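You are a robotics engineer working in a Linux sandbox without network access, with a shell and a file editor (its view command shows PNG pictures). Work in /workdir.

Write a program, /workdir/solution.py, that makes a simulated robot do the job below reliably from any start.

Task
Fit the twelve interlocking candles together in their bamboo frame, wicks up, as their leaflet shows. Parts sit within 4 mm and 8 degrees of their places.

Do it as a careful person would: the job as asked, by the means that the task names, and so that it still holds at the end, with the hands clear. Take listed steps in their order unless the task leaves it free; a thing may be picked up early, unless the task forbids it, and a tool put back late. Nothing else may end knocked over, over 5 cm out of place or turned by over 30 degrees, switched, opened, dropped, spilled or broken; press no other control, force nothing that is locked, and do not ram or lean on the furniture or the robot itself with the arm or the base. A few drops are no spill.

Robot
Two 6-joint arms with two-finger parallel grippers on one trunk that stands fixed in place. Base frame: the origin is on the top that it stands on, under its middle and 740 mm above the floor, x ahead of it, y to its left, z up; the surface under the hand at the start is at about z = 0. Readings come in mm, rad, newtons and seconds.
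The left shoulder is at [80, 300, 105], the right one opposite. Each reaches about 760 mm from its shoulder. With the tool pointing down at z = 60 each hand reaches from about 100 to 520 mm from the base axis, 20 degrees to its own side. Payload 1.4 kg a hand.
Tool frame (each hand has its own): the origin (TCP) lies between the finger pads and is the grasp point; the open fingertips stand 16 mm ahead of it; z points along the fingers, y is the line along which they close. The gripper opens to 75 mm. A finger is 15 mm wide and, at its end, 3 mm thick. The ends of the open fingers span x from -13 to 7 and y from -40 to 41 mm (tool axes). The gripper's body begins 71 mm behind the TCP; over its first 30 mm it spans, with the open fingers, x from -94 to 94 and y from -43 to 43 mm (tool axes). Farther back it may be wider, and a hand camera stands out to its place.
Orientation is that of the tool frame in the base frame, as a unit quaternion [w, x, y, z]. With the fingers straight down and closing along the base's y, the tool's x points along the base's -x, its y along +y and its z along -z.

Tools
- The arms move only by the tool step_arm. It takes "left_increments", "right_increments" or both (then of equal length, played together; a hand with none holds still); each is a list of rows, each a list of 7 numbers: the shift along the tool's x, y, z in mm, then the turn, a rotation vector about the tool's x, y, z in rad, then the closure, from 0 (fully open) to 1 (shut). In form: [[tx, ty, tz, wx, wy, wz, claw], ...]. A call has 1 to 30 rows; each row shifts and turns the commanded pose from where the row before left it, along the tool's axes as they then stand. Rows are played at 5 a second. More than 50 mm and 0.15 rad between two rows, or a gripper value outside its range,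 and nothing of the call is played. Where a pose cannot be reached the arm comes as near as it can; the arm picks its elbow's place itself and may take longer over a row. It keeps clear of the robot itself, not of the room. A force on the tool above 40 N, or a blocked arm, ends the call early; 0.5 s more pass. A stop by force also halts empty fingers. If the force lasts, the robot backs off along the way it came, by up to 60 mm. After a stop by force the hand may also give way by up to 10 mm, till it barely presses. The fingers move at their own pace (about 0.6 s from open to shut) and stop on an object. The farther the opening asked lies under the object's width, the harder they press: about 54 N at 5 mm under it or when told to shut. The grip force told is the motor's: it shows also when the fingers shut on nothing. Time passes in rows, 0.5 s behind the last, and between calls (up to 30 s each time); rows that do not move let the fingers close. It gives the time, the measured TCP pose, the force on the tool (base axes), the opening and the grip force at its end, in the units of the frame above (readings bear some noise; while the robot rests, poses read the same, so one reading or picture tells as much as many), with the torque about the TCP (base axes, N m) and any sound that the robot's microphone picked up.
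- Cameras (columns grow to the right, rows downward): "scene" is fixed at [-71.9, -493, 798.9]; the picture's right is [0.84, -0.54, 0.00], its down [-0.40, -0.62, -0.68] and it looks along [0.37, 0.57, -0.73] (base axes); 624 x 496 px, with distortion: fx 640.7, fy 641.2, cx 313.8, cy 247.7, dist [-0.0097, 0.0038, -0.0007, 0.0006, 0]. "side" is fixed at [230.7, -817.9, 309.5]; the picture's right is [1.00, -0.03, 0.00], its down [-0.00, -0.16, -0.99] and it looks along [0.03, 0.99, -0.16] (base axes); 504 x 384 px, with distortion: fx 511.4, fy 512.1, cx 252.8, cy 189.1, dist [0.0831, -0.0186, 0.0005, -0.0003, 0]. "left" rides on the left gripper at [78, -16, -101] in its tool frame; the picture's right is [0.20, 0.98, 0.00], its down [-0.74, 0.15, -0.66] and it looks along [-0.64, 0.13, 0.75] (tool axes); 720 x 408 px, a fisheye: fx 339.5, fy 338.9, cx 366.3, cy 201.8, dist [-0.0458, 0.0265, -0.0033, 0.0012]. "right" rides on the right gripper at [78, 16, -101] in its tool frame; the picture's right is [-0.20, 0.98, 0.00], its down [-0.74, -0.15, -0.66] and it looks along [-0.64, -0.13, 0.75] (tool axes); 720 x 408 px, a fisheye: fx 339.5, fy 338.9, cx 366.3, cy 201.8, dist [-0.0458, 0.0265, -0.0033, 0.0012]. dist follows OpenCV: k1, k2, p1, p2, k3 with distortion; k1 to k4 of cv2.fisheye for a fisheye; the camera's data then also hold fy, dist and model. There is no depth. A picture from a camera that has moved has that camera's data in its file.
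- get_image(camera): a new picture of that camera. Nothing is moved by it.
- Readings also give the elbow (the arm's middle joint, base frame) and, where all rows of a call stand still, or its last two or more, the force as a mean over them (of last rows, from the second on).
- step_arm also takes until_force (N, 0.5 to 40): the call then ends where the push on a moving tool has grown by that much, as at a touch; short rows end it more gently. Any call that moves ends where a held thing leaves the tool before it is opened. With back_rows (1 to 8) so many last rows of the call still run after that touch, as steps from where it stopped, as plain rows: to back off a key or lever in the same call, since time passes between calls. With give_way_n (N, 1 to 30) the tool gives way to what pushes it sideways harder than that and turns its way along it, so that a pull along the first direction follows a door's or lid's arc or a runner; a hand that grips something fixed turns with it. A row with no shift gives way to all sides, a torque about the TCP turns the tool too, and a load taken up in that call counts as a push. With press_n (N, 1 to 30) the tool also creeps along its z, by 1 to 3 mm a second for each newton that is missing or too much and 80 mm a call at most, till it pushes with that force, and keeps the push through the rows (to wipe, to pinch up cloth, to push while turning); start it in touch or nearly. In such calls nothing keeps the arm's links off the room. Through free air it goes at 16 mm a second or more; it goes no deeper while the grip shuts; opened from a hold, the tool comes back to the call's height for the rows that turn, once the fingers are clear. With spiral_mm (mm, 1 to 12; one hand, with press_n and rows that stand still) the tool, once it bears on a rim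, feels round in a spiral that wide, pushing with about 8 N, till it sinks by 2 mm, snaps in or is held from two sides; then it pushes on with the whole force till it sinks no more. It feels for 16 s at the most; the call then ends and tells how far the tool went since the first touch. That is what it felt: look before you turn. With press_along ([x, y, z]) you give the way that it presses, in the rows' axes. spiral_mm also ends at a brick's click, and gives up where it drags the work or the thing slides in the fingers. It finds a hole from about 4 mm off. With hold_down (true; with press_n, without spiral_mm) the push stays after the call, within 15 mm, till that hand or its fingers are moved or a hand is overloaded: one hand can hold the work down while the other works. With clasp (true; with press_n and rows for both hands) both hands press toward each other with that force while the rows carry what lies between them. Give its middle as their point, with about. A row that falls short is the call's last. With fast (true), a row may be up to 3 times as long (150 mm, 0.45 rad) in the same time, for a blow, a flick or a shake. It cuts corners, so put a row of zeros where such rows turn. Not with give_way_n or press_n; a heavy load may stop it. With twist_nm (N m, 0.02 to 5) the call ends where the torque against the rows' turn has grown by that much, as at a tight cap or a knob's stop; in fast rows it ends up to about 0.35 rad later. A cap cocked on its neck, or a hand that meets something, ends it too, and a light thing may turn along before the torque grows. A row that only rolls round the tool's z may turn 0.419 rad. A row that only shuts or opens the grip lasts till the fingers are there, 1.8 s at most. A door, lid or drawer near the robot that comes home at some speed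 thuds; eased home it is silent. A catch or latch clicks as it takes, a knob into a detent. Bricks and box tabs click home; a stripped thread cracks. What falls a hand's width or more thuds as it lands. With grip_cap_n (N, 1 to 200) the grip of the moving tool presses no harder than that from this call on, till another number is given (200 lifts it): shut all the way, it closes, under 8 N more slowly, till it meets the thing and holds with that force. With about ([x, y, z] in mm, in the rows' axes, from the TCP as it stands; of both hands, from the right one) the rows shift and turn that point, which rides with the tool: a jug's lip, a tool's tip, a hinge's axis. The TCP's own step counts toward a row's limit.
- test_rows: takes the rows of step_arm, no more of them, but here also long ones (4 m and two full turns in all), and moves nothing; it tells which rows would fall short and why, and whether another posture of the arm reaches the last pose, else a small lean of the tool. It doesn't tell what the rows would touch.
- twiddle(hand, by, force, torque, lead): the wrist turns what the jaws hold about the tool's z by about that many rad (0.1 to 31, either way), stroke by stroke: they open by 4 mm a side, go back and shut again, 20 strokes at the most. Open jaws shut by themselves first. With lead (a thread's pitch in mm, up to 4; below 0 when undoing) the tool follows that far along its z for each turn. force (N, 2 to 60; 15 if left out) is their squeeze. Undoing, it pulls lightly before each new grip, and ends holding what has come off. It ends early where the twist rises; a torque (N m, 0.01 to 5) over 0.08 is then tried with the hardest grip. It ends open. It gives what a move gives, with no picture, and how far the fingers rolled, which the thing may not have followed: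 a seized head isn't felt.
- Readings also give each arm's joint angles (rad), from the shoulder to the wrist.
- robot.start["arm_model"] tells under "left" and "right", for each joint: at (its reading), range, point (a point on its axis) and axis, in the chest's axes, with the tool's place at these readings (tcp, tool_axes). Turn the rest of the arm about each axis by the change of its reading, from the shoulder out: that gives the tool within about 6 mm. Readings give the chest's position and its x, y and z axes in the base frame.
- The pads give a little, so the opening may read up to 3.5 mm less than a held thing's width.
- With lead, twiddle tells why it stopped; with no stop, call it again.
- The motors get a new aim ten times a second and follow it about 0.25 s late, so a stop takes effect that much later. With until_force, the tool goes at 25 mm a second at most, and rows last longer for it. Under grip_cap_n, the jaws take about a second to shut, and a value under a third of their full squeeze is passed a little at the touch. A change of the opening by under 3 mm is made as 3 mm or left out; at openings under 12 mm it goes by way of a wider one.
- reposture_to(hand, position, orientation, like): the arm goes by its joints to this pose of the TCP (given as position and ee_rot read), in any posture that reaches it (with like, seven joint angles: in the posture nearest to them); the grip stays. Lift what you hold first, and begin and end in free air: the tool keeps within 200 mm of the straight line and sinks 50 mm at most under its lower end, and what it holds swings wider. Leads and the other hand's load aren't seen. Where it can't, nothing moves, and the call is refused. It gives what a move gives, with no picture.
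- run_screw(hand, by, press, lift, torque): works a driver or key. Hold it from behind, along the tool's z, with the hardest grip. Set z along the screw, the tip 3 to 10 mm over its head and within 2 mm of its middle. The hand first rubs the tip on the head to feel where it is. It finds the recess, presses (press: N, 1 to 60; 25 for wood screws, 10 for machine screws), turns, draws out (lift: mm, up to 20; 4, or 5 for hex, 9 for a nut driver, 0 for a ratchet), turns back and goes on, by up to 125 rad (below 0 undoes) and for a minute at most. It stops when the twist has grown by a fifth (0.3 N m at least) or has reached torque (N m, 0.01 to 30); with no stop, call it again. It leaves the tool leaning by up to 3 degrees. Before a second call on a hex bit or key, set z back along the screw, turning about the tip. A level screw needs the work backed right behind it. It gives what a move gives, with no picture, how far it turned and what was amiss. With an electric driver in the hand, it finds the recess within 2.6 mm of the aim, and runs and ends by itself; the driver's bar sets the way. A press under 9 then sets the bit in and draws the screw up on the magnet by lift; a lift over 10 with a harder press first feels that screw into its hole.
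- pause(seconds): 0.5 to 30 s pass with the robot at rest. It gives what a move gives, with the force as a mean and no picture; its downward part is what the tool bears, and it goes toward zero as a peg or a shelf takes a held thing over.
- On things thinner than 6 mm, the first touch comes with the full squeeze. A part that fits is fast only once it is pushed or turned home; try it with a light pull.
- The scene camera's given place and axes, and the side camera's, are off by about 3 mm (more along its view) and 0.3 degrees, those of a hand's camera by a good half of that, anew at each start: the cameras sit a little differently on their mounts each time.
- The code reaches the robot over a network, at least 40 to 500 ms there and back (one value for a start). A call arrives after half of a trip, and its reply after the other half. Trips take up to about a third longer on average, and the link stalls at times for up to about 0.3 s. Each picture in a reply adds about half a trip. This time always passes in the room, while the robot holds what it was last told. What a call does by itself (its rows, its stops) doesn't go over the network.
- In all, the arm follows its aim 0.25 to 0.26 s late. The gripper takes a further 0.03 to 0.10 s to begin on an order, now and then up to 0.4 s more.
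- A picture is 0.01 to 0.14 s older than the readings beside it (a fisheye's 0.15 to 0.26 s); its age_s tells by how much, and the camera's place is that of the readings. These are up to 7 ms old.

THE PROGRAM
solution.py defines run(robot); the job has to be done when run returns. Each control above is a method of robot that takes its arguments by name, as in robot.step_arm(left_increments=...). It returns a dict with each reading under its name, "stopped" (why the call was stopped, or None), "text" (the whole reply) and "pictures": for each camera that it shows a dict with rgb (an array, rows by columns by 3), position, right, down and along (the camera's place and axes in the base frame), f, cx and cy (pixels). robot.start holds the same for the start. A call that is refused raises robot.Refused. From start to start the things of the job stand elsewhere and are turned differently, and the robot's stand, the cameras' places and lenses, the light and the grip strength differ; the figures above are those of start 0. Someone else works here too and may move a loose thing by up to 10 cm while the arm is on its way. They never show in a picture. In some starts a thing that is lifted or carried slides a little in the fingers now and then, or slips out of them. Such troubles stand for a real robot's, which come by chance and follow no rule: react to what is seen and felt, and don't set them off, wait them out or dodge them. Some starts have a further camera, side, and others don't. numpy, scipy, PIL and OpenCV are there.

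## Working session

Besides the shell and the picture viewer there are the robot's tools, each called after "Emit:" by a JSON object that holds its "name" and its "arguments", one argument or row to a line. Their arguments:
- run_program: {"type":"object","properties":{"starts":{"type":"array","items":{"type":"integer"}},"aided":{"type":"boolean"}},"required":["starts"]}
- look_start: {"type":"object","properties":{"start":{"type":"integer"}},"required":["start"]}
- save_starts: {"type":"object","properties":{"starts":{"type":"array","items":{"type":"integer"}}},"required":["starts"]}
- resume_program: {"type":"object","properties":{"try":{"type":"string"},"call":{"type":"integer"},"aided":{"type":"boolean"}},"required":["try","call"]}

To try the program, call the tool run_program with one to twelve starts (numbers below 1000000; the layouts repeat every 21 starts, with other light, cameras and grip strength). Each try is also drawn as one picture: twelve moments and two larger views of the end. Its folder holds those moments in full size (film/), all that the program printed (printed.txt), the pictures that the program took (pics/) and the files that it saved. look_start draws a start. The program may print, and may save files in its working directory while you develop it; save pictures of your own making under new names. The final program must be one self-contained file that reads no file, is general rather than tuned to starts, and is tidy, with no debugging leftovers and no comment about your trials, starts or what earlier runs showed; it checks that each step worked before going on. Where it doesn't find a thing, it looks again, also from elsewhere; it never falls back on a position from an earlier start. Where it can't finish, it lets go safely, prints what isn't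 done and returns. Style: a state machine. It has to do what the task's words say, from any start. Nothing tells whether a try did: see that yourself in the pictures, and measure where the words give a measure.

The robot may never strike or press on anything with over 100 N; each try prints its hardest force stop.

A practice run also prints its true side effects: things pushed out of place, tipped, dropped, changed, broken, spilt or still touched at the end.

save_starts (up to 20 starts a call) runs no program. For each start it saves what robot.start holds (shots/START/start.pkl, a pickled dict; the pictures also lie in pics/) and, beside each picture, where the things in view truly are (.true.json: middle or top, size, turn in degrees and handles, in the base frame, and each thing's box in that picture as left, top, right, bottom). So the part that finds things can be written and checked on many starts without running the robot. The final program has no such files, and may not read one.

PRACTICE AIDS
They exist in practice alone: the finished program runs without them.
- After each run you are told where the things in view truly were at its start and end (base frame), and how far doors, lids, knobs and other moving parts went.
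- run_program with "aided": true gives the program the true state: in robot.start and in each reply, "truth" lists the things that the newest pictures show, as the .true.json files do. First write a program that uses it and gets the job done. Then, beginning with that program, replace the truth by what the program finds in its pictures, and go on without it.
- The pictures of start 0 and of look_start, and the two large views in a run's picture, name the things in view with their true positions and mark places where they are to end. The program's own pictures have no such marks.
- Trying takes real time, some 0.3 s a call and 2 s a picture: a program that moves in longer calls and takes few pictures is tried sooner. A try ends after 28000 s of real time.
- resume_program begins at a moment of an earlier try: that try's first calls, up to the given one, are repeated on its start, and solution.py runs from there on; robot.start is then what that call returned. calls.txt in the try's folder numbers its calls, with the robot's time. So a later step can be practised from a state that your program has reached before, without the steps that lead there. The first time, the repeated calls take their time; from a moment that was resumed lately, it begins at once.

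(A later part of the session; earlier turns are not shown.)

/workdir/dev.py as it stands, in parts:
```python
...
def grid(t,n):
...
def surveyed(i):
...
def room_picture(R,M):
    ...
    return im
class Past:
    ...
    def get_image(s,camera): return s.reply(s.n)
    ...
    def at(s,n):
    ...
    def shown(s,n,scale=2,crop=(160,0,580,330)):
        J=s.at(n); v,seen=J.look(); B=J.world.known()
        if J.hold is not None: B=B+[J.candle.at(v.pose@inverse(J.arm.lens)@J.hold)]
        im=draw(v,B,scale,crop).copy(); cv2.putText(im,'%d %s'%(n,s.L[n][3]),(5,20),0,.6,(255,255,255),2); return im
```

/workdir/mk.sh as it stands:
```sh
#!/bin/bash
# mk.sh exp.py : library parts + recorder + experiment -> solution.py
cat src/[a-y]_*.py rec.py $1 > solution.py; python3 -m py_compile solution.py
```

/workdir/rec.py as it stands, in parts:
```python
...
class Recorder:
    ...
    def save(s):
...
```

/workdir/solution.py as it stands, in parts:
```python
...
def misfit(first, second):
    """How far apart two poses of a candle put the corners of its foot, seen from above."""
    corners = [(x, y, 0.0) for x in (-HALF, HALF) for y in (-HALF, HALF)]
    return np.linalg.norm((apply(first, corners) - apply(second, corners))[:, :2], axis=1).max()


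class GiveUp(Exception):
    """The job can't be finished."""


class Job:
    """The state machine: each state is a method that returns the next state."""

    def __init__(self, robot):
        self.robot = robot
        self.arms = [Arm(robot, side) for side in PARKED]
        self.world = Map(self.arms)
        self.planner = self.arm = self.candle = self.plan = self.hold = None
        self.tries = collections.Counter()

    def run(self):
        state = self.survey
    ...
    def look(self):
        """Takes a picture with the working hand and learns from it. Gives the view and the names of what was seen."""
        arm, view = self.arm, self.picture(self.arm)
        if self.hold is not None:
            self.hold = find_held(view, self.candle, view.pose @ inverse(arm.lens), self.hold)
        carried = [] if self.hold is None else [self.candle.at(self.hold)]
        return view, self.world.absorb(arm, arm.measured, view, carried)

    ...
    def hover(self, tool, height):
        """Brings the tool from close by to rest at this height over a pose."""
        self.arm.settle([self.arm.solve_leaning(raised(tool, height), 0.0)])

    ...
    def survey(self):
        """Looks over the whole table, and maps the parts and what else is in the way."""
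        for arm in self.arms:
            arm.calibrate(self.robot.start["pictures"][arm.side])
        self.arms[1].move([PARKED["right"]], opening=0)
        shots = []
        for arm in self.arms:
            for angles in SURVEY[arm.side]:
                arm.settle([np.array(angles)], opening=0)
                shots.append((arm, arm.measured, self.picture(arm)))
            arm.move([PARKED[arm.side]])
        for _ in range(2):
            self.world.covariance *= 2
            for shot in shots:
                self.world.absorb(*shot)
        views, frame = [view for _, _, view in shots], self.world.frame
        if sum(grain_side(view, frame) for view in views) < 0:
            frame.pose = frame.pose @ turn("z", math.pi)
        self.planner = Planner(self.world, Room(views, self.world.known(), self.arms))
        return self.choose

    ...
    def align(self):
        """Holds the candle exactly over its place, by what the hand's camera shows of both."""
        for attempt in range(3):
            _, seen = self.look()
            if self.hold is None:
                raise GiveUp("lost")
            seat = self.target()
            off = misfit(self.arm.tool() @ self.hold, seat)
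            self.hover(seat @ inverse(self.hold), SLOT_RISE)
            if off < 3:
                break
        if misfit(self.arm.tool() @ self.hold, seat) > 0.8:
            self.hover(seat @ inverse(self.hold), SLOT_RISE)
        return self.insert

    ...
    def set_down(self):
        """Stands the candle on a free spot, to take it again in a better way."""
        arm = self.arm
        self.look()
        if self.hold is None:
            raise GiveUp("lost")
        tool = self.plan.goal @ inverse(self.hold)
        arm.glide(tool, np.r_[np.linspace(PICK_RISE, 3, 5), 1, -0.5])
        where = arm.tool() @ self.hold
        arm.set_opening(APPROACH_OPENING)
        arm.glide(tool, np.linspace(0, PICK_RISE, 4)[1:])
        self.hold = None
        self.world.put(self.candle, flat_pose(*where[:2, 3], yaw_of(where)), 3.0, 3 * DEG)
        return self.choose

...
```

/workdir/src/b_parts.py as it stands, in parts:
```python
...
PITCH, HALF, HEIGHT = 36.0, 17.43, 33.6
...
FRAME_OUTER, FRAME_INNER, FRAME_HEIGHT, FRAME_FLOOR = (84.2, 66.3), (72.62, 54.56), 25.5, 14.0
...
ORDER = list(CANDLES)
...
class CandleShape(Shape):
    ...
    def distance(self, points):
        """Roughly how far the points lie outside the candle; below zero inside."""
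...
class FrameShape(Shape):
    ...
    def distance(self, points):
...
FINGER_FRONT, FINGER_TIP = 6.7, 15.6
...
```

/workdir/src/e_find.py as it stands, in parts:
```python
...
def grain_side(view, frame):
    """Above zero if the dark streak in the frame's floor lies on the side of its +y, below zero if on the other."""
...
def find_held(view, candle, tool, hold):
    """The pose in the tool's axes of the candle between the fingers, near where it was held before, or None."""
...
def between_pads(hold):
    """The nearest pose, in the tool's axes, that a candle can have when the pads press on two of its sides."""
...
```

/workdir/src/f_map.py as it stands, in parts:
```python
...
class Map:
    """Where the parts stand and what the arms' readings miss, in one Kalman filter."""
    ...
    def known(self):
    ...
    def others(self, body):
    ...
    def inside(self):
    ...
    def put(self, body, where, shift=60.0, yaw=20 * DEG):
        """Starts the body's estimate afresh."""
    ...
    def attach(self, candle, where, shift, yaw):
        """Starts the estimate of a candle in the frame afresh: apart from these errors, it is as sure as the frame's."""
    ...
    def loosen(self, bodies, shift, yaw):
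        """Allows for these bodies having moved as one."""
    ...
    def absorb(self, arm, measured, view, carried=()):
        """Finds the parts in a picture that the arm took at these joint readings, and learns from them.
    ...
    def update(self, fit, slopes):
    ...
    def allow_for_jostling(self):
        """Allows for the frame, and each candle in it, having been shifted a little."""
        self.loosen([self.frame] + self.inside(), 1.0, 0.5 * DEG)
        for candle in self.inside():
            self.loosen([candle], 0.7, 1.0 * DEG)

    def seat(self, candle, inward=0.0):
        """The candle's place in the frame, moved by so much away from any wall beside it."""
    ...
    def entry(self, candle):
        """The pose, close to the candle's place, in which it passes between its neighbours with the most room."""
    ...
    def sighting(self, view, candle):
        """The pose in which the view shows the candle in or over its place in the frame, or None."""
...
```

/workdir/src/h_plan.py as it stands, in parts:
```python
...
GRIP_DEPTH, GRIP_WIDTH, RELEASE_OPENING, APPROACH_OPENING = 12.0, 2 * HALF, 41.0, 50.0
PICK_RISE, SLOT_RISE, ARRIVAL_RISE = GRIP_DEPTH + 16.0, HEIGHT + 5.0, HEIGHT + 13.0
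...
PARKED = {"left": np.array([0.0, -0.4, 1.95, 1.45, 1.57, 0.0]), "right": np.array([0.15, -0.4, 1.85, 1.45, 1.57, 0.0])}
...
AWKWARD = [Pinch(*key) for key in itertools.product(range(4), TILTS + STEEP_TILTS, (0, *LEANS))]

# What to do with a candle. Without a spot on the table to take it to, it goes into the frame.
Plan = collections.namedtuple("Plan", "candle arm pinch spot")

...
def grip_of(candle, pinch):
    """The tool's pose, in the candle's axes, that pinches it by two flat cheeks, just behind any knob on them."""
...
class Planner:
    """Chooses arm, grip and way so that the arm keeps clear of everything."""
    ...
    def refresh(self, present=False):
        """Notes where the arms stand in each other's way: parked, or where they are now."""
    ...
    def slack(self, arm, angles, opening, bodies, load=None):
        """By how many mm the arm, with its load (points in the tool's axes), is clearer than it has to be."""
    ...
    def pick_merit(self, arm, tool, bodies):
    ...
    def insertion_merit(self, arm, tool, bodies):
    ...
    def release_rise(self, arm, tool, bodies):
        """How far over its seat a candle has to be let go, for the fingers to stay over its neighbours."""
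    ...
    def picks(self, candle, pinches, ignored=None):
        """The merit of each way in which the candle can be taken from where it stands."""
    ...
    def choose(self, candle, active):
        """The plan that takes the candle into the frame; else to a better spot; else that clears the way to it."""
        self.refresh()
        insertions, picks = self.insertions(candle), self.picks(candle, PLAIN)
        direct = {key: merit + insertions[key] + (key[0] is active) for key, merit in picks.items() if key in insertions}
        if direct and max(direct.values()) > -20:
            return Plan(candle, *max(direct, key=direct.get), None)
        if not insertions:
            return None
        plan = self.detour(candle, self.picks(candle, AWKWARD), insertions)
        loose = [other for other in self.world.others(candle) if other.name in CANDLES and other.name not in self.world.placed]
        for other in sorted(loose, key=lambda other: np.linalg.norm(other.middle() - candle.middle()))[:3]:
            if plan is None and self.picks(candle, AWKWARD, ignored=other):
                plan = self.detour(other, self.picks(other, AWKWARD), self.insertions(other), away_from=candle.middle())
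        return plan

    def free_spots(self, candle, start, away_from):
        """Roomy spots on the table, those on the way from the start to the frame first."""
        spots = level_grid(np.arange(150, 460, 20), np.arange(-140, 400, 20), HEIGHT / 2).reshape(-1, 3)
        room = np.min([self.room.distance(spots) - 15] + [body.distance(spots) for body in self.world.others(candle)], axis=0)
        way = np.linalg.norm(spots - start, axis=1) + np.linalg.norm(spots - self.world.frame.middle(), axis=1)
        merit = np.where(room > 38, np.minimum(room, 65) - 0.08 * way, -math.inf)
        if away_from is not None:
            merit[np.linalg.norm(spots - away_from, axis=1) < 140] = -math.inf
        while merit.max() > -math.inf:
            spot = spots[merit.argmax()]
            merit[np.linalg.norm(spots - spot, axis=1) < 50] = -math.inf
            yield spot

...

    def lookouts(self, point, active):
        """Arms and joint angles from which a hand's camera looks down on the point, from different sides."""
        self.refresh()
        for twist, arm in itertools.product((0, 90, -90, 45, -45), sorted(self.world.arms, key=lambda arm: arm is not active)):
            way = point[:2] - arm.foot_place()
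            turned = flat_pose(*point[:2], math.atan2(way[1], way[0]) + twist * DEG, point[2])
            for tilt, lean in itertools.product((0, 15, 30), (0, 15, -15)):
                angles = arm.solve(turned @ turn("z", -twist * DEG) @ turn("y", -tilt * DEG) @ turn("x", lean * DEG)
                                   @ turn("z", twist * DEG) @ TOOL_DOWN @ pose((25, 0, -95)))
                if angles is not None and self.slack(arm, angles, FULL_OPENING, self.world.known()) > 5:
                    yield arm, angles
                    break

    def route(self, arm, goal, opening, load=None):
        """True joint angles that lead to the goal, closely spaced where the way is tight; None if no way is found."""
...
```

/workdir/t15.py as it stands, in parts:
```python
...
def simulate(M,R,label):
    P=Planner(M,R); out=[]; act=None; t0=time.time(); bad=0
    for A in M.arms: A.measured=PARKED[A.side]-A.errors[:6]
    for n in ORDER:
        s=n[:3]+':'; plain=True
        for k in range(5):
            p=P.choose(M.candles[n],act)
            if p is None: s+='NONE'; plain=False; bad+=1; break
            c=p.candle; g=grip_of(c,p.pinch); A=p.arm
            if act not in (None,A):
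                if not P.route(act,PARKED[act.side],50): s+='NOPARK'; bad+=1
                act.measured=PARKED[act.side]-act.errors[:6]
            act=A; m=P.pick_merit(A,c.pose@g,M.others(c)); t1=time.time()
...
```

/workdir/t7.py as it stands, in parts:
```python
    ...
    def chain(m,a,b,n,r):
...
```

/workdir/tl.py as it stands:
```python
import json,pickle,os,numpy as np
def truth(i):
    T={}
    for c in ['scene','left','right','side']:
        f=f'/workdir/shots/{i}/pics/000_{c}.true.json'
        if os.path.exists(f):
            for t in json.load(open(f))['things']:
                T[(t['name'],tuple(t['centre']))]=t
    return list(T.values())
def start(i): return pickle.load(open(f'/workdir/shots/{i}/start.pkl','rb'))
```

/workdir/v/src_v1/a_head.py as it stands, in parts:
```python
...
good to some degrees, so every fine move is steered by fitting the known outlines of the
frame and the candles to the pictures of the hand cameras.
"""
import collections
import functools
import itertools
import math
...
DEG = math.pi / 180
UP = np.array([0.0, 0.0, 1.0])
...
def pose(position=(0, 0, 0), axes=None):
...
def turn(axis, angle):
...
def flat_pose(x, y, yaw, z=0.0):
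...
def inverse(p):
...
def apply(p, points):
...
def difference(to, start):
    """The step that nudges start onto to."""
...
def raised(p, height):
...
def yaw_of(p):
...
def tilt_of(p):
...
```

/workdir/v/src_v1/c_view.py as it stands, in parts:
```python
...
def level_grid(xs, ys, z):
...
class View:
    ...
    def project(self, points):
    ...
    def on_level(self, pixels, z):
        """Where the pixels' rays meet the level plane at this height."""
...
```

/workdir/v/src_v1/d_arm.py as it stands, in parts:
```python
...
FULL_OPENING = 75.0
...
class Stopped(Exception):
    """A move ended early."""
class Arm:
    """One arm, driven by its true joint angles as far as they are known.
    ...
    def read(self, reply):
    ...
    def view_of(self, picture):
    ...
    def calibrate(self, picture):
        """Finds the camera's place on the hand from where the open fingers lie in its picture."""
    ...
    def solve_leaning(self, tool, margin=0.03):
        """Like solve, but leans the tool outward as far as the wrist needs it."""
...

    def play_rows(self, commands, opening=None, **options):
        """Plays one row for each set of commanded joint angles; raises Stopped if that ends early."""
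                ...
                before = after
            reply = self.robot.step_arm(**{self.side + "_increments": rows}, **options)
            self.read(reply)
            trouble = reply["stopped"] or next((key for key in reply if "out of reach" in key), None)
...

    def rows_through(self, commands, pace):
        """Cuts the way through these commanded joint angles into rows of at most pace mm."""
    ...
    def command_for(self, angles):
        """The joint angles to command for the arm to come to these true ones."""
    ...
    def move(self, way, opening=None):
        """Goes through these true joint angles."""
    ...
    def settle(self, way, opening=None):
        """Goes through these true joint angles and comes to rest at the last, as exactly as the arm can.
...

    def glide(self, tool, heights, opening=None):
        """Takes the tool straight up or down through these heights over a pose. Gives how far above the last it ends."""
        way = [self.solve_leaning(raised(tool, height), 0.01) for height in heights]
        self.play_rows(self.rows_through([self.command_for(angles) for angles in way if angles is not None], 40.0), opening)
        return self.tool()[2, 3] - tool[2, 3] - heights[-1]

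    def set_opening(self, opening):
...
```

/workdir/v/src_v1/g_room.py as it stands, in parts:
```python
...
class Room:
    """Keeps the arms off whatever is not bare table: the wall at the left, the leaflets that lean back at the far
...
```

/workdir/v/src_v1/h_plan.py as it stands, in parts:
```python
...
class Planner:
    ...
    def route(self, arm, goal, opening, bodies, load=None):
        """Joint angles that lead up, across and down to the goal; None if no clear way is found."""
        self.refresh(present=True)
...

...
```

```bash
cd /workdir && cat > src/i_job.py <<'E'


# ---------------------------------------------------------------- the job

# Joint readings from which the hand cameras see the whole table.
SURVEY = {
    "left": [(0.85, 0.55, 1.1, 1.45, 2.2, -1.6), (0.75, -0.15, 2.15, 1.45, 2.3, -1.8), (0.3, 0.05, 1.75, 1.45, 2.2, -1.65),
             (0.25, 0.05, 1.8, 1.45, 2.05, -1.0), (-0.1, 0.15, 1.7, 1.45, 0.85, 1.25), (0.85, 0.3, 1.5, 1.45, 0.8, 0.75)],
    "right": [(-0.5, 0.25, 1.5, 1.45, 1.0, 1.3), (0.25, 0.05, 1.6, 1.45, 1.1, 1.2), (0.2, -0.15, 1.9, 1.45, 0.95, 1.7),
              (-0.15, 0.1, 1.4, 1.45, 1.15, 1.75)],
}
SEARCH_POINTS = level_grid((150, 300, 450), (-120, 40, 200, 360), HEIGHT / 2).reshape(-1, 3)
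ENTRY_HEIGHTS = HEIGHT + np.r_[np.arange(2.5, -3, -0.7), -4, -5.5, -7]
WALL_HEIGHT = FRAME_HEIGHT - FRAME_FLOOR


def misfit(first, second):
    """How far apart two poses of a candle put the corners of its foot, seen from above."""
    corners = [(x, y, 0.0) for x in (-HALF, HALF) for y in (-HALF, HALF)]
    return np.linalg.norm((apply(first, corners) - apply(second, corners))[:, :2], axis=1).max()


def steps(start, end, size):
    """Even steps of at most this size that lead from the start to the end."""
    return np.linspace(start, end, 2 + int(abs(end - start) / size))[1:]


def is_seated(where):
    return where[2, 3] < FRAME_FLOOR + 2.2 and tilt_of(where) < 4 * DEG


class GiveUp(Exception):
    """The job can't be finished."""


class Job:
    """The state machine: each state is a method that returns the next state.

    hold is the pose of the plan's candle in the tool's axes, while the hand has it."""

    def __init__(self, robot):
        self.robot = robot
        self.arms = [Arm(robot, side) for side in PARKED]
        self.world = Map(self.arms)
        self.arm = self.arms[0]
        self.planner = self.plan = self.candle = self.hold = self.failure = None
        self.table_views, self.footprints, self.last_seen = [], {}, {}
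        self.tries = collections.Counter()

    def run(self):
        state = self.survey
        while state:
            try:
                state = state()
            except Stopped as stop:
                print(f"A move ended early: {stop}")
                state = self.recover
            except GiveUp as reason:
                self.failure = self.failure or str(reason)
                state = self.abandon

    # ------------------------------------------------------------ helpers

    def count(self, what, limit):
        """Counts a try at something for the present candle, and gives up beyond the limit."""
        self.tries[what, self.candle] += 1
        if self.tries[what, self.candle] > limit:
            raise GiveUp(f"too many tries to {what} the {self.candle.name} candle")
        return self.tries[what, self.candle]

    def picture(self, arm):
        reply = self.robot.get_image(camera=arm.side)
        return arm.view_of(reply["pictures"][arm.side])

    def look(self, in_slot=False):
        """Takes a picture with the working hand and learns from it. Gives the view and the names of what was seen.

        With in_slot, the present candle is taken to be about its place in the frame, and is left for the caller."""
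        arm, view = self.arm, self.picture(self.arm)
        tool, held = view.pose @ inverse(arm.lens), []
        if self.hold is not None:
            hold = find_held(view, self.candle, tool, self.hold)
            if hold is not None:
                self.hold, held = hold, [self.candle.name]
        aside = inverse(tool) @ self.world.seat(self.candle) if in_slot else self.hold
        return view, held + self.world.absorb(arm, arm.measured, view, [] if aside is None else [self.candle.at(aside)])

    def go(self, angles, opening):
        """Takes the working arm to these joint angles by a clear way."""
        load = None if self.hold is None else apply(self.hold, self.candle.shape.points[::8])
        way = self.planner.route(self.arm, angles, opening, load)
        if way is None:
            raise Stopped("no clear way")
        self.arm.settle(way, opening if self.hold is None else None)

    def hover(self, tool, height):
        """Brings the tool from close by to rest at this height over a pose."""
        self.arm.settle([self.arm.reach(raised(tool, height))])

    def rise(self, by):
        self.arm.glide(self.arm.tool(), steps(0, by, 8))

    def use(self, arm):
        """Makes this arm the working one, and parks the other."""
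        if arm is not self.arm and np.abs(self.arm.angles() - PARKED[self.arm.side]).max() > 0.15:
            self.go(PARKED[self.arm.side], APPROACH_OPENING)
        self.arm = arm

    def look_round(self, point, count, in_slot=False):
        """Looks at the point from up to so many sides. Yields each view."""
        for arm, angles in itertools.islice(self.planner.lookouts(point, self.arm), count):
            self.use(arm)
            self.go(angles, FULL_OPENING)
            yield self.look(in_slot)[0]

    def map_room(self):
        """Maps what is in the way, anew whenever a part was found for the first time."""
        new = {body: body.at(body.pose) for body in self.world.known() if body not in self.footprints}
        if new or self.planner is None:
            self.footprints.update(new)
            self.planner = Planner(self.world, Room(self.table_views, self.footprints.values(), self.arms))

    def lose(self, body, near):
        self.last_seen[body], body.pose, body.told_from = np.r_[near[:2], HEIGHT / 2], None, math.inf

    def note_failure(self):
        if self.plan:
            self.planner.failed.add(self.plan[:3])

    def pinch(self, tool, height):
        """Goes down from this height to the pose and shuts the fingers. Tells whether they hold the candle."""
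        arm, opening = self.arm, self.arm.width
        if arm.glide(tool, steps(height, 0, 6)) < 5:
            arm.set_opening(0)
            if -4 < arm.width - GRIP_WIDTH < 2 + 0.3 * abs(self.plan.pinch.lean):
                self.hold, self.candle.pose = between_pads(inverse(arm.tool()) @ self.candle.pose), None
                return True
            arm.set_opening(opening)
        arm.glide(tool, steps(0, height, 8))
        return False

    def entry_tool(self):
        return self.world.entry(self.candle) @ inverse(self.hold)

    def judge(self, where):
        """The state that follows when the present candle is seen at this pose in or over its place."""
        if is_seated(where):
            self.world.attach(self.candle, flat_pose(*where[:2, 3], yaw_of(where), FRAME_FLOOR), 0.4, 0.5 * DEG)
            self.world.placed.append(self.candle.name)
            return self.choose
        self.count("seat", 8)
        self.candle.pose, self.plan = where, self.planner.reach_in(self.candle, self.plan)
        if self.plan is None:
            raise GiveUp(f"no hand reaches the {self.candle.name} candle in the frame")
        self.use(self.plan.arm)
        return self.press if where[2, 3] < FRAME_FLOOR + 8 else self.regrip

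    # ------------------------------------------------------------ states

    def survey(self):
        """Looks over the whole table, and maps the parts and what else is in the way."""
        for arm in self.arms:
            arm.calibrate(self.robot.start["pictures"][arm.side])
        shots = []
        for arm in self.arms[::-1]:
            with contextlib.suppress(Stopped):
                arm.move([PARKED[arm.side]], opening=0)
        for arm in self.arms:
            for angles in [*SURVEY[arm.side], PARKED[arm.side]]:
                with contextlib.suppress(Stopped):
                    arm.settle([np.array(angles)])
                    if angles is not PARKED[arm.side]:
                        shots.append((arm, arm.measured, self.picture(arm)))
        for _ in range(2):
            self.world.covariance *= 2
            for shot in shots:
                self.world.absorb(*shot)
        self.table_views, frame = [view for _, _, view in shots], self.world.frame
        if frame.pose is not None and sum(grain_side(view, frame) for view in self.table_views) < 0:
            frame.pose = frame.pose @ turn("z", math.pi)
        return self.choose

    def choose(self):
        """Takes up the leaflet's next candle, and plans the hand and the grip for it."""
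        self.map_room()
        name = next((name for name in ORDER if name not in self.world.placed), None)
        if self.failure or name is None:
            return self.finish if self.failure else self.inspect
        self.candle, self.plan = self.world.candles[name], None
        self.count("take", 16)
        if self.candle.pose is None or self.world.frame.pose is None:
            return self.search
        plan = self.planner.choose(self.candle, self.arm)
        if plan is None:
            raise GiveUp(f"no way to take the {name} candle")
        self.use(plan.arm)
        self.candle, self.plan = plan.candle, plan
        return self.approach

    def search(self):
        """Looks for the frame or the candle: round where it was last seen, then all over the table."""
        body = self.candle if self.world.frame.pose is not None else self.world.frame
        self.count("find", 8)
        near = self.last_seen.get(body, SEARCH_POINTS.mean(axis=0))
        points = sorted(SEARCH_POINTS, key=lambda point: np.linalg.norm(point - near))
        for point, count in [(near, 3)] + [(point, 2) for point in points]:
            for view in self.look_round(point, count):
                where = self.world.sighting(view, body) if body is self.candle and body.pose is None else None
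                if where is not None:
                    return self.judge(where)
                if body.pose is not None:
                    return self.choose
        raise GiveUp(f"the {body.name} part is not to be found")

    def approach(self):
        """Brings the open hand over the candle, and makes sure that the candle is there and free."""
        arm, candle, grip = self.arm, self.candle, self.plan.grip
        self.go(arm.reach(raised(candle.pose @ grip, PICK_RISE)), APPROACH_OPENING)
        for _ in range(3):
            if candle.name not in self.look()[1]:
                self.note_failure()
                self.lose(candle, (arm.tool() @ inverse(grip))[:3, 3])
                return self.choose
            off = misfit(arm.tool() @ inverse(grip), raised(candle.pose, PICK_RISE))
            if off > 15 or self.planner.pick_merit(arm, candle.pose @ grip, self.world.others(candle)) < -2.5:
                break
            self.hover(candle.pose @ grip, PICK_RISE)
            if off < 5:
                return self.grip
        return self.choose

    def grip(self):
        """Pinches the candle and lifts it."""
        tool = self.candle.pose @ self.plan.grip
        if not self.pinch(tool, PICK_RISE):
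            if self.count("pinch", 12) % 2 == 0:
                self.note_failure()
            return self.choose
        self.arm.glide(tool, steps(0, PICK_RISE, 8))
        return self.carry

    def carry(self):
        """Takes the candle to over its place in the frame, or to over the spot on the table."""
        if self.plan.spot is None:
            self.go(self.arm.reach(raised(self.entry_tool(), ARRIVAL_RISE)), GRIP_WIDTH)
            return self.align
        self.go(self.arm.reach(raised(self.plan.spot @ self.plan.grip, PICK_RISE)), GRIP_WIDTH)
        return self.set_down

    def align(self):
        """Holds the candle exactly over its place, by what the hand's camera shows of both."""
        arm, candle = self.arm, self.candle
        for attempt in range(5):
            seen = self.look()[1]
            if not {"frame", *self.world.placed} & set(seen):
                self.lose(self.world.frame, self.world.frame.middle())
                return self.put_aside
            tool = self.entry_tool()
            if candle.name not in seen or self.planner.insertion_merit(arm, tool, self.world.known()) < -2.5:
                self.note_failure()
                return self.put_aside
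            off = misfit(arm.tool() @ self.hold, tool @ self.hold)
            if off > 15:
                self.count("follow the frame with", 6)
                return self.carry
            self.hover(tool, SLOT_RISE)
            if off < 2.5 and attempt:
                break
        if misfit(arm.tool() @ self.hold, tool @ self.hold) > 0.8:
            self.hover(tool, SLOT_RISE)
        return self.insert

    def insert(self):
        """Lowers the candle between its neighbours, then clear of the frame's wall as far as the fingers can follow."""
        arm, candle = self.arm, self.candle
        if arm.glide(self.entry_tool(), ENTRY_HEIGHTS) > 4:
            return self.back_out
        height = ENTRY_HEIGHTS[-1]
        for inward in np.array([1.0, 2.0, 2.8]) + 0.5 * min(self.tries["seat", candle], 3):
            tool = self.world.seat(candle, inward) @ inverse(self.hold)
            last = self.planner.release_rise(arm, tool, self.world.known())
            past_wall = max(last, WALL_HEIGHT - 5)
            if arm.glide(tool, steps(height, past_wall, 2.5)) < 3:
                if last < past_wall:
                    arm.glide(tool, steps(past_wall, last, 3))
                return self.release
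            height = past_wall + 9
            arm.glide(tool, [height])
        return self.back_out

    def back_out(self):
        """Lifts a candle that doesn't go down, to aim it afresh; if that doesn't help, to take it in another way."""
        tool = self.arm.tool()
        height = (tool @ self.hold)[2, 3] - FRAME_FLOOR
        self.arm.glide(tool, steps(0, ARRIVAL_RISE - height, 5))
        self.world.allow_for_jostling()
        if self.count("insert", 12) % 3 == 0:
            self.note_failure()
            return self.put_aside
        self.hover(tool, ARRIVAL_RISE - height)
        return self.align

    def release(self):
        """Lets the candle go in the frame, and rises to where the camera shows it."""
        arm, tool = self.arm, self.world.seat(self.candle) @ inverse(self.hold)
        self.hold = None
        arm.set_opening(RELEASE_OPENING)
        self.rise(tool[2, 3] + SLOT_RISE - arm.tool()[2, 3])
        self.world.allow_for_jostling()
        arm.settle([arm.reach(raised(tool, SLOT_RISE))], APPROACH_OPENING + 10)
        return self.check

    def check(self):
        """Makes sure that the candle has gone all the way down in its place."""
        middle = self.world.seat(self.candle)[:3, 3] + HEIGHT * UP
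        self.lose(self.candle, middle)
        for view in itertools.chain([self.look(in_slot=True)[0]], self.look_round(middle, 2, in_slot=True)):
            where = self.world.sighting(view, self.candle)
            if where is not None:
                return self.judge(where)
        return self.choose

    def press(self):
        """Pushes a candle that stands a little high down, with a fingertip on each side of its wick."""
        arm, candle = self.arm, self.candle
        tool = candle.pose @ self.plan.grip
        tool[:3, 3] += np.r_[candle.middle()[:2], FRAME_FLOOR + HEIGHT] - apply(tool, (1, 0, FINGER_TIP))
        self.go(arm.reach(raised(tool, PICK_RISE)), 12.0)
        arm.glide(tool, np.r_[steps(PICK_RISE, 10, 6), steps(10, -4, 1.5), -4])
        arm.glide(tool, steps(0, PICK_RISE, 8))
        self.world.allow_for_jostling()
        arm.settle([arm.reach(raised(tool, PICK_RISE))], APPROACH_OPENING + 10)
        return self.check

    def regrip(self):
        """Takes hold again of a candle that has stayed up in its place."""
        arm, where = self.arm, self.candle.pose
        tool = flat_pose(*self.candle.middle()[:2], yaw_of(where), FRAME_FLOOR) @ self.plan.grip
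        tool = raised(tool, max(where[2, 3] - FRAME_FLOOR, self.planner.release_rise(arm, tool, self.world.others(self.candle))))
        self.go(arm.reach(raised(tool, PICK_RISE)), APPROACH_OPENING)
        return self.back_out if self.pinch(tool, PICK_RISE) else self.check

    def put_aside(self):
        """Plans to stand the candle in hand on the table."""
        plan = self.planner.put_aside(self.plan, self.hold, self.arm.tool()[:3, 3])
        if plan is None:
            raise GiveUp(f"no room to set the {self.candle.name} candle down")
        self.count("put aside", 8)
        self.plan = plan
        return self.carry

    def set_down(self):
        """Stands the candle on a free spot, to take it again in a better way."""
        arm, candle, spot = self.arm, self.candle, self.plan.spot
        self.look()
        tool = spot @ self.plan.grip
        lowest = apply(tool @ self.hold, candle.shape.points)[:, 2].min()
        if (tilt_of(tool @ self.hold) > (abs(self.plan.pinch.lean) + 10) * DEG
                or self.planner.slack(arm, arm.reach(tool), APPROACH_OPENING, self.world.known(), apply(self.hold, candle.shape.top)) < -2.5):
            return self.put_aside
        if arm.glide(tool, np.r_[steps(PICK_RISE, 4 - lowest, 6), 2 - lowest, -lowest, -1 - lowest]) > 8:
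            arm.glide(tool, steps(10, PICK_RISE + 20, 8))
            return self.put_aside
        where = arm.tool() @ self.hold
        self.hold = None
        self.world.put(candle, flat_pose(*apply(where, HEIGHT / 2 * UP)[:2], yaw_of(where)), 5.0, 4 * DEG)
        arm.set_opening(APPROACH_OPENING)
        arm.glide(tool, steps(0, PICK_RISE, 8))
        return self.choose

    def recover(self):
        """After a move that ended early: feels whether the candle is still in the hand, gets clear and goes on."""
        arm = self.arm
        self.tries["stop"] += 1
        if self.tries["stop"] > 40:
            return self.report
        arm.play_rows([arm.command] * 3)
        if self.hold is not None and arm.width < GRIP_WIDTH / 2:
            self.lose(self.candle, arm.tool()[:3, 3])
            self.hold = None
        else:
            self.note_failure()
        with contextlib.suppress(Stopped):
            self.rise(max(0.0, 90 - arm.tool()[2, 3]))
        self.world.allow_for_jostling()
        return self.choose if self.hold is None else self.put_aside

    def inspect(self):
        """Looks over the finished puzzle, and takes up again any candle that isn't seen to be seated."""
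        doubted = dict.fromkeys(self.world.inside())
        for view in self.look_round(self.world.frame.middle() + 20 * UP, 5):
            for candle, before in list(doubted.items()):
                where = self.world.sighting(view, candle)
                doubted[candle] = before if where is None else where
                if where is not None and is_seated(where):
                    del doubted[candle]
            if not doubted:
                return self.finish
        self.candle, where = next(iter(doubted.items()))
        self.count("inspect", 3)
        self.world.placed.remove(self.candle.name)
        self.lose(self.candle, self.candle.middle())
        self.plan = None
        return self.choose if where is None else self.judge(where)

    def abandon(self):
        """Gets rid of a candle that is still in the hand: on a free spot, or else on whatever is under it."""
        self.tries["abandon"] += 1
        if self.hold is not None and self.tries["abandon"] == 1:
            return self.put_aside
        if self.hold is not None:
            tool = self.arm.tool()
            for depth in np.arange(8, tool[2, 3], 8):
                if self.arm.glide(tool, [4 - depth, -depth]) > 4:
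                    break
            self.hold = None
            self.arm.set_opening(APPROACH_OPENING)
            self.rise(PICK_RISE)
        return self.finish

    def finish(self):
        """Takes the hand away from the work."""
        self.plan = None
        self.go(PARKED[self.arm.side], APPROACH_OPENING)
        return self.report

    def report(self):
        missing = [name for name in ORDER if name not in self.world.placed]
        if missing:
            print(f"Not done ({self.failure or 'too many moves ended early'}). Not in the frame: {', '.join(missing)}.")
        else:
            print("All twelve candles stand in the frame.")
        return None


def run(robot):
    Job(robot).run()
E
python3 - <<'E'
s=open('src/a_head.py').read().replace("import collections\n","import collections\nimport contextlib\n"); open('src/a_head.py','w').write(s)
s=open('src/d_arm.py').read()
s=s.replace('''    def play_rows(self''','''    def reach(self, tool):
        """Like solve_leaning, but raises Stopped if the pose is out of reach."""
        angles = self.solve_leaning(tool, 0.01)
        if angles is None:
            raise Stopped("out of reach")
        return angles

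    def play_rows(self''')
s=s.replace('''            reply = self.robot.step_arm(**{self.side + "_increments": rows}, **options)
''','''            reply = self.robot.step_arm(**{self.side + "_increments": rows})
''').replace("def play_rows(self, commands, opening=None, **options):","def play_rows(self, commands, opening=None):")
s=s.replace('''        way = [self.solve_leaning(raised(tool, height), 0.01) for height in heights]
        self.play_rows(self.rows_through([self.command_for(angles) for angles in way if angles is not None], 40.0), opening)
''','''        self.play_rows(self.rows_through([self.command_for(self.reach(raised(tool, height))) for height in heights], 40.0))
''').replace("def glide(self, tool, heights, opening=None):","def glide(self, tool, heights):")
open('src/d_arm.py','w').write(s.rstrip()+'\n')
s=open('src/h_plan.py').read()
s=s.replace('''# What to do with a candle. Without a spot on the table to take it to, it goes into the frame.
Plan = collections.namedtuple("Plan", "candle arm pinch spot")''','''# What to do with a candle. The grip is the tool's pose in its axes. Without a spot on the table, it goes into the frame.
Plan = collections.namedtuple("Plan", "candle arm pinch grip spot")''')
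s=s.replace('''            return Plan(candle, *max(direct, key=direct.get), None)
''','''            arm, pinch = max(direct, key=direct.get)
            return Plan(candle, arm, pinch, grip_of(candle, pinch), None)
''')
s=s.replace("plan = self.detour(candle, self.picks(candle, AWKWARD), insertions)","plan = self.detour(candle, self.picks(candle, AWKWARD), candle.middle())")
s=s.replace("plan = self.detour(other, self.picks(other, AWKWARD), self.insertions(other), away_from=candle.middle())","plan = self.detour(other, self.picks(other, AWKWARD), other.middle(), away_from=candle.middle())")
a=s.index('    def free_spots'); b=s.index('    def lookouts')
s=s[:a]+'''    def reach_in(self, candle, plan):
        """A plan with which the hand gets at the candle in the frame: this one, if it does."""
        if plan and plan.candle is candle and plan.spot is None:
            return plan
        self.refresh()
        insertions = self.insertions(candle)
        arm, pinch = max(insertions, key=insertions.get, default=(None, None))
        return arm and Plan(candle, arm, pinch, grip_of(candle, pinch), None)

    def put_aside(self, plan, hold, start):
        """The plan that sets the candle in hand down: upright if the arm can, else as it was taken."""
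        self.refresh()
        upright = self.detour(plan.candle, {(plan.arm, plan.pinch._replace(lean=0)): 0.0}, start, grip=inverse(hold))
        return upright or self.detour(plan.candle, {(plan.arm, plan.pinch): 0.0}, start)

    def free_spots(self, candle, start, away_from):
        """Roomy spots on the table, those on the way from the start to the frame first."""
        spots = level_grid(np.arange(150, 460, 20), np.arange(-140, 400, 20), HEIGHT / 2).reshape(-1, 3)
        room = np.min([self.room.distance(spots) - 15] + [body.distance(spots) for body in self.world.others(candle)], axis=0)
        way = sum(np.linalg.norm(spots - end, axis=1) for end in [start] + [body.middle() for body in self.world.known()[-1:]])
        merit = np.where(room > 38, np.minimum(room, 65) - 0.08 * way, -math.inf)
        if away_from is not None:
            merit[np.linalg.norm(spots - away_from, axis=1) < 140] = -math.inf
        while merit.max() > -math.inf:
            spot = spots[merit.argmax()]
            merit[np.linalg.norm(spots - spot, axis=1) < 50] = -math.inf
            yield spot

    def detour(self, candle, picks, start, away_from=None, grip=None):
        """The plan that sets the candle down on a spot from which it can be taken again in a better way."""
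        bodies, options = self.world.others(candle), []
        insertions = {} if self.world.frame.pose is None else self.insertions(candle)
        firsts, seconds = (sorted(merits, key=merits.get, reverse=True)[:8] for merits in (picks, insertions))
        grips = {key: grip_of(candle, key[1]) if grip is None else grip for key in firsts}
        for spot in self.free_spots(candle, start, away_from) if firsts else ():
            for yaw in np.arange(0, 360, 20) * DEG:
                goal = flat_pose(*spot[:2], yaw)
                downs = {key: self.pick_merit(key[0], goal @ grips[key], bodies) for key in firsts}
                merits = {key: picks[key] + 0.5 * down for key, down in downs.items() if down >= 2}
                if merits:
                    agains = {key: self.pick_merit(key[0], goal @ grip_of(candle, key[1]), bodies) for key in seconds}
                    onward = max([again + insertions[key] for key, again in agains.items() if again >= 3], default=-50.0)
                    best = max(merits, key=merits.get)
                    options.append((merits[best] + onward, onward, Plan(candle, *best, grips[best], goal)))
            if sum(onward > 0 or not seconds for _, onward, _ in options) >= 8:
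                break
        return max(options, key=lambda option: option[0])[2] if options else None

'''+s[b:]
open('src/h_plan.py','w').write(s)
s=open('src/f_map.py').read()
s=s.replace('''        self.loosen([self.frame] + self.inside(), 1.0, 0.5 * DEG)
''','''        if self.frame.pose is not None:
            self.loosen([self.frame] + self.inside(), 1.0, 0.5 * DEG)
''')
open('src/f_map.py','w').write(s)
E
cat > dbg.py <<'E'
import time as _time, traceback as _tb, copy as _copy
np.set_printoptions(precision=2,suppress=True,linewidth=200)
_out=open('trace.txt','w')
def _snap(J):
    W=J.world
    return dict(poses=[b.pose for b in W.bodies],told=[b.told_from for b in W.bodies],placed=list(W.placed),cov=W.covariance.copy(),
      arms=[{k:_copy.copy(v) for k,v in vars(A).items() if k not in('robot','linkage') and not callable(v)} for A in J.arms],hold=J.hold,candle=J.candle and J.candle.name,arm=J.arm and J.arm.side)
_ODD=[]
def _instrument(J,robot):
    t0=_time.process_time(); w0=_time.time()
    def P(*a): print('[%d|%d|%.0f]'%(len(robot.log)-1,robot.pics,_time.process_time()-t0),*a,flush=True,file=_out)
    def state(n):
        f=getattr(J,n)
        def g(*a,**k):
            robot.tag=n; s=''
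            if n in 'search back_out press regrip put_aside recover abandon'.split(): _ODD.append('%s:%s@%d'%(n,J.candle and J.candle.name,len(robot.log)-1))
            try: r=f(*a,**k)
            except (Stopped,GiveUp) as e: P(n,'RAISED',repr(e)[:200]); raise
            if n in('choose','put_aside') and J.plan and r and r.__name__ in('approach','carry'): s='%s %s %s %s at %s'%(J.candle.name,J.plan.arm.side,tuple(J.plan.pinch),'IN' if J.plan.spot is None else 'detour to %s'%J.plan.spot[:2,3],None if J.candle.pose is None else J.candle.pose[:2,3].round())
            if n in('grip','insert','recover','carry'): s='width %.1f'%J.arm.width
            P(n,'->',r and r.__name__,s); return r
        g.__name__=n; setattr(J,n,g)
    src=[n for n in vars(Job) if not n.startswith('_')]
    for n in src[src.index('survey'):]: state(n)
    look=J.look
    def lk(*a,**k):
        robot.snaps[len(robot.log)]=dict(_snap(J),args=(a,k)); h=J.hold; t=J.arm.tool()
        r=look(*a,**k); s=''
        if h is not None:
            d=difference(J.hold,h); s='hold change %s %s'%(d[:3],d[3:]/DEG)
            if np.abs(d[:3]).max()>4 or np.abs(d[3:]).max()>5*DEG: _ODD.append('slide@%d'%(len(robot.log)-1))
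            if J.plan.spot is None and J.world.frame.pose is not None:
                tg=J.world.entry(J.candle); d=difference(J.arm.tool()@J.hold,tg); e=difference(tg,J.world.seat(J.candle)); s+=' off %s %s entry %s'%(d[:3],d[3:]/DEG,np.r_[e[:2],e[5]/DEG])
        d=difference(J.arm.tool(),t)
        P('   look',' '.join(n[:3] for n in r[1]),'shift',d[:3].round(1),s); return r
    J.look=lk
    judge=J.judge
    def jd(w):
        d=inverse(J.world.seat(J.candle))@w; P('   judge',J.candle.name,d[:3,3],'tilt %.1f yaw %.1f'%(tilt_of(d)/DEG,yaw_of(d)/DEG)); return judge(w)
    J.judge=jd
    for A in J.arms:
        def wrap_(A=A,rise=A.glide,settle=A.settle):
            def rs(t,h,*a,**k):
                r=rise(t,h,*a,**k); P('     glide to %.1f'%h[-1],difference(A.tool(),raised(t,h[-1]))[:3],'F',A.force); return r
            def st(way,*a,**k):
                settle(way,*a,**k)
                if J.planner: P('     settle',len(way),difference(A.tool(),A.tool(way[-1]))[:3])
            A.glide,A.settle=rs,st
        wrap_()
def run(robot):
    robot=Recorder(robot); J=Job(robot); _instrument(J,robot); w0=_time.time()
    try: J.run()
    except Exception: _tb.print_exc(file=_out); print('CRASH',_tb.format_exc().splitlines()[-1])
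    finally:
        robot.save(); _out.close(); print('real %.0f placed %d |'%(_time.time()-w0,len(J.world.placed)),' '.join(_ODD)[:400])
E
python3 - <<'E'
s=open('/workdir/dev.py').read()
s=s.replace("v,seen=J.look(); B=","a,k=s.snaps[n].get('args',((),{})); v,seen=J.look(*a,**k); B=")
open('/workdir/dev.py','w').write(s)
s=open('/workdir/t15.py').read().replace("g=grip_of(c,p.pinch)","g=p.grip"); open('/workdir/t15.py','w').write(s)
E
export OMP_NUM_THREADS=1; ./mk.sh dbg.py; python3 t15.py 16 13; python3 - <<'E'
from dev import *
M,V=surveyed(15); R=Room(V,M.known(),M.arms); P=Planner(M,R); A=M.arms[1]
for q in [(-0.5, 0.25, 1.5, 1.45, 1.0, 1.3),(-.6,.2,1.5,1.45,1.1,1.0),(-.7,.2,1.5,1.45,1.3,1.0),(.9,.2,1.5,1.45,1.3,1.0),(-.7,.2,1.6,1.45,1.57,0.0)]+SURVEY['right'][1:]:
    q=np.array(q); T=A.tool(q); v=V[-1]; v.pose=T@A.lens
    print(q,T[:3,3],'eye',v.eye,'sees',v.on_level([(366,80),(150,150),(580,150)],17)[:,:2].round().tolist(),P.slack(A,q,10,M.known()))
for p in [M.frame.middle(),*SEARCH_POINTS]:
    L=list(P.lookouts(p,M.arms[0])); print(p,len(L),[a.side[0] for a,q in L][:4],end=' ')
    a,q=L[0]; v.pose=a.tool(q)@a.lens; print(v.project(p).round(),np.linalg.norm(v.eye-p).round())
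E
```

```text
16 ok 4 tea:r3/0/0(3) r1/8/0(14)  blu:r2/0/0(-27) r1/16/0(14)  red:l3/-24/8(3) l3/0/0(14) 
13 ok 5 yel:l2/-32/-8(6) l0/0/0(14)  whi:l2/0/8(14) l2/0/0(14)  tea:r0/-8/0(13) l3/0/0(-80)  gre:l1/-32/8(10) l2/0/0(14)  bla:l0/0/-16(11) l2/0/0(14) 
[-0.5   0.25  1.5   1.45  1.    1.3 ] [ 394.65 -339.09  189.25] eye [ 403.29 -328.23  315.5 ] sees [[428.0, -266.0], [200.0, -219.0], [601.0, -410.0]] 51.633792877197266
[-0.6   0.2   1.5   1.45  1.1   1.  ] [ 365.61 -377.18  189.53] eye [ 355.46 -343.68  311.62] sees [[409.0, -331.0], [200.0, -326.0], [640.0, -455.0]] 42.943878173828125
[-0.7   0.2   1.5   1.45  1.3   1.  ] [ 338.06 -429.03  170.66] eye [ 346.59 -376.56  286.  ] sees [[362.0, -411.0], [161.0, -386.0], [554.0, -541.0]] 24.37794303894043
[0.9  0.2  1.5  1.45 1.3  1.  ] [181.   -15.95 167.28] eye [127.95  -7.43 282.36] sees [[162.0, 5.0], [144.0, -195.0], [283.0, 197.0]] 57.36796569824219
[-0.7   0.2   1.6   1.45  1.57  0.  ] [ 254.21 -463.03  135.  ] eye [ 213.75 -406.17  241.11] sees [[247.0, -455.0], [128.0, -609.0], [416.0, -379.0]] -11.30388593673706
[0.25 0.05 1.6  1.45 1.1  1.2 ] [ 297.03 -122.1   206.21] eye [ 273.41 -101.01  329.21] sees [[296.0, -58.0], [116.0, -193.0], [557.0, -12.0]] 59.90119934082031
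[ 0.2  -0.15  1.9   1.45  0.95  1.7 ] [ 255.08 -123.86  198.39] eye [ 287.44 -113.05  320.73] sees [[218.0, -37.0], [-81.0, -69.0], [415.0, -113.0]] 53.61156463623047
[-0.15  0.1   1.4   1.45  1.15  1.75] [ 404.43 -241.98  244.73] eye [ 415.07 -216.23  368.64] sees [[443.0, -189.0], [187.0, -121.0], [648.0, -374.0]] 98.65827941894531
[306.97 154.09  12.75] 10 ['l', 'r', 'l', 'r'] [359. 125.] 217.0
[ 150.  -120.    16.8] 10 ['l', 'r', 'l', 'r'] [359. 125.] 217.0
[150.   40.   16.8] 10 ['l', 'r', 'l', 'r'] [359. 125.] 217.0
[150.  200.   16.8] 10 ['l', 'r', 'l', 'r'] [359. 125.] 217.0
[150.  360.   16.8] 1 ['l'] [359. 125.] 217.0
[ 300.  -120.    16.8] 4 ['l', 'l', 'l', 'l'] [359. 125.] 217.0
[300.   40.   16.8] 10 ['l', 'r', 'l', 'r'] [359. 125.] 217.0
[300.  200.   16.8] 10 ['l', 'r', 'l', 'r'] [359. 125.] 217.0
[300.  360.   16.8] 5 ['l', 'l', 'l', 'l'] [359. 125.] 217.0
[ 450.  -120.    16.8] 4 ['l', 'l', 'l', 'l'] [359. 125.] 217.0
[450.   40.   16.8] 10 ['l', 'r', 'l', 'r'] [359. 125.] 217.0
[450.  200.   16.8] 10 ['l', 'r', 'l', 'r'] [359. 125.] 217.0
[450.  360.   16.8] 5 ['l', 'l', 'l', 'l'] [359. 125.] 217.0
```

```bash
cd /workdir && export OMP_NUM_THREADS=1; python3 - <<'E'
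from dev import *
M,V=surveyed(15); R=Room(V,M.known(),M.arms); P=Planner(M,R); A=M.arms[1]
for q in [(.65,.45,1.15,1.45,1.05,1.2),(.7,.4,1.2,1.45,1.1,.8),(.7,.5,1.1,1.45,1.1,.8),(.6,.35,1.3,1.45,1.0,1.0)]:
    q=np.array(q); T=A.tool(q); v=V[-1]; v.pose=T@A.lens
    print(q,T[:3,3],'eye',v.eye,'sees',v.on_level([(366,80),(150,150),(580,150)],17)[:,:2].round().tolist(),P.slack(A,q,10,M.known()))
ims=[]
for i in range(11,21):
    M,V=surveyed(i); R=Room(V,M.known(),M.arms); ims.append(cv2.resize(room_picture(R,M),None,fx=.66,fy=.66,interpolation=cv2.INTER_AREA))
cv2.imwrite('v/a.png',grid(ims,4))
E
```

```text
[0.65 0.45 1.15 1.45 1.05 1.2 ] [292.5   27.78 197.46] eye [261.5   29.71 320.61] sees [[268.0, 98.0], [162.0, -89.0], [495.0, 248.0]] 87.99752807617188
[0.7  0.4  1.2  1.45 1.1  0.8 ] [265.74  11.14 191.42] eye [214.72  -9.84 305.82] sees [[248.0, 80.0], [225.0, -118.0], [426.0, 359.0]] 94.69740295410156
[0.7  0.5  1.1  1.45 1.1  0.8 ] [284.01  26.39 180.01] eye [232.98   5.42 294.4 ] sees [[265.0, 92.0], [243.0, -99.0], [436.0, 360.0]] 84.33500671386719
[0.6  0.35 1.3  1.45 1.   1.  ] [274.07  -4.61 199.09] eye [241.01 -14.26 321.34] sees [[244.0, 74.0], [164.0, -122.0], [466.0, 268.0]] 79.62032318115234
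```

View /workdir/v/a.png

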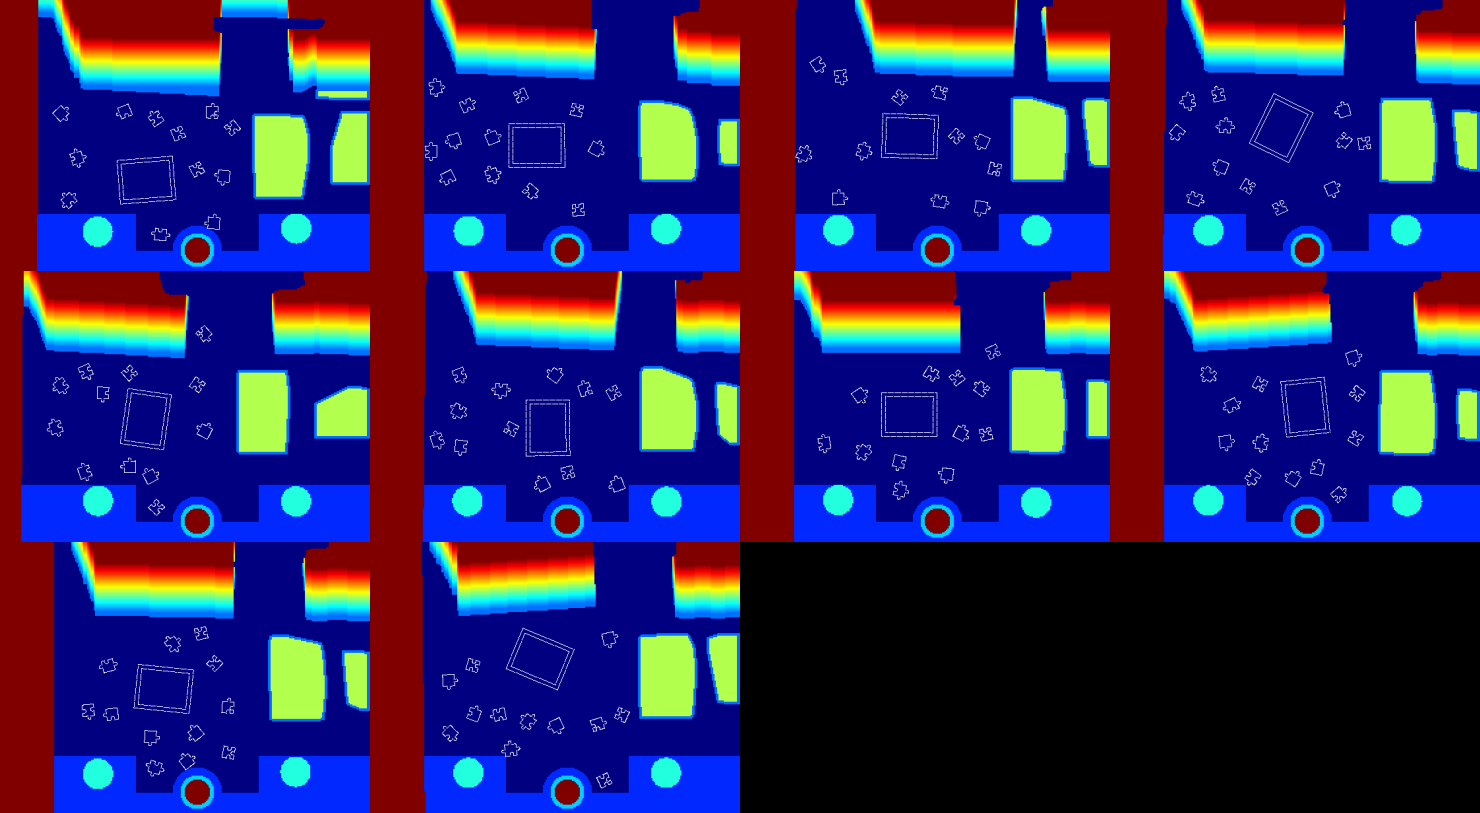

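```bash
cd /workdir && sed -i 's/"right": \[(-0.5, 0.25, 1.5, 1.45, 1.0, 1.3), /"right": [(0.6, 0.35, 1.3, 1.45, 1.0, 1.0), /' src/i_job.py && ./mk.sh dbg.py
```

```text
(no output)
```

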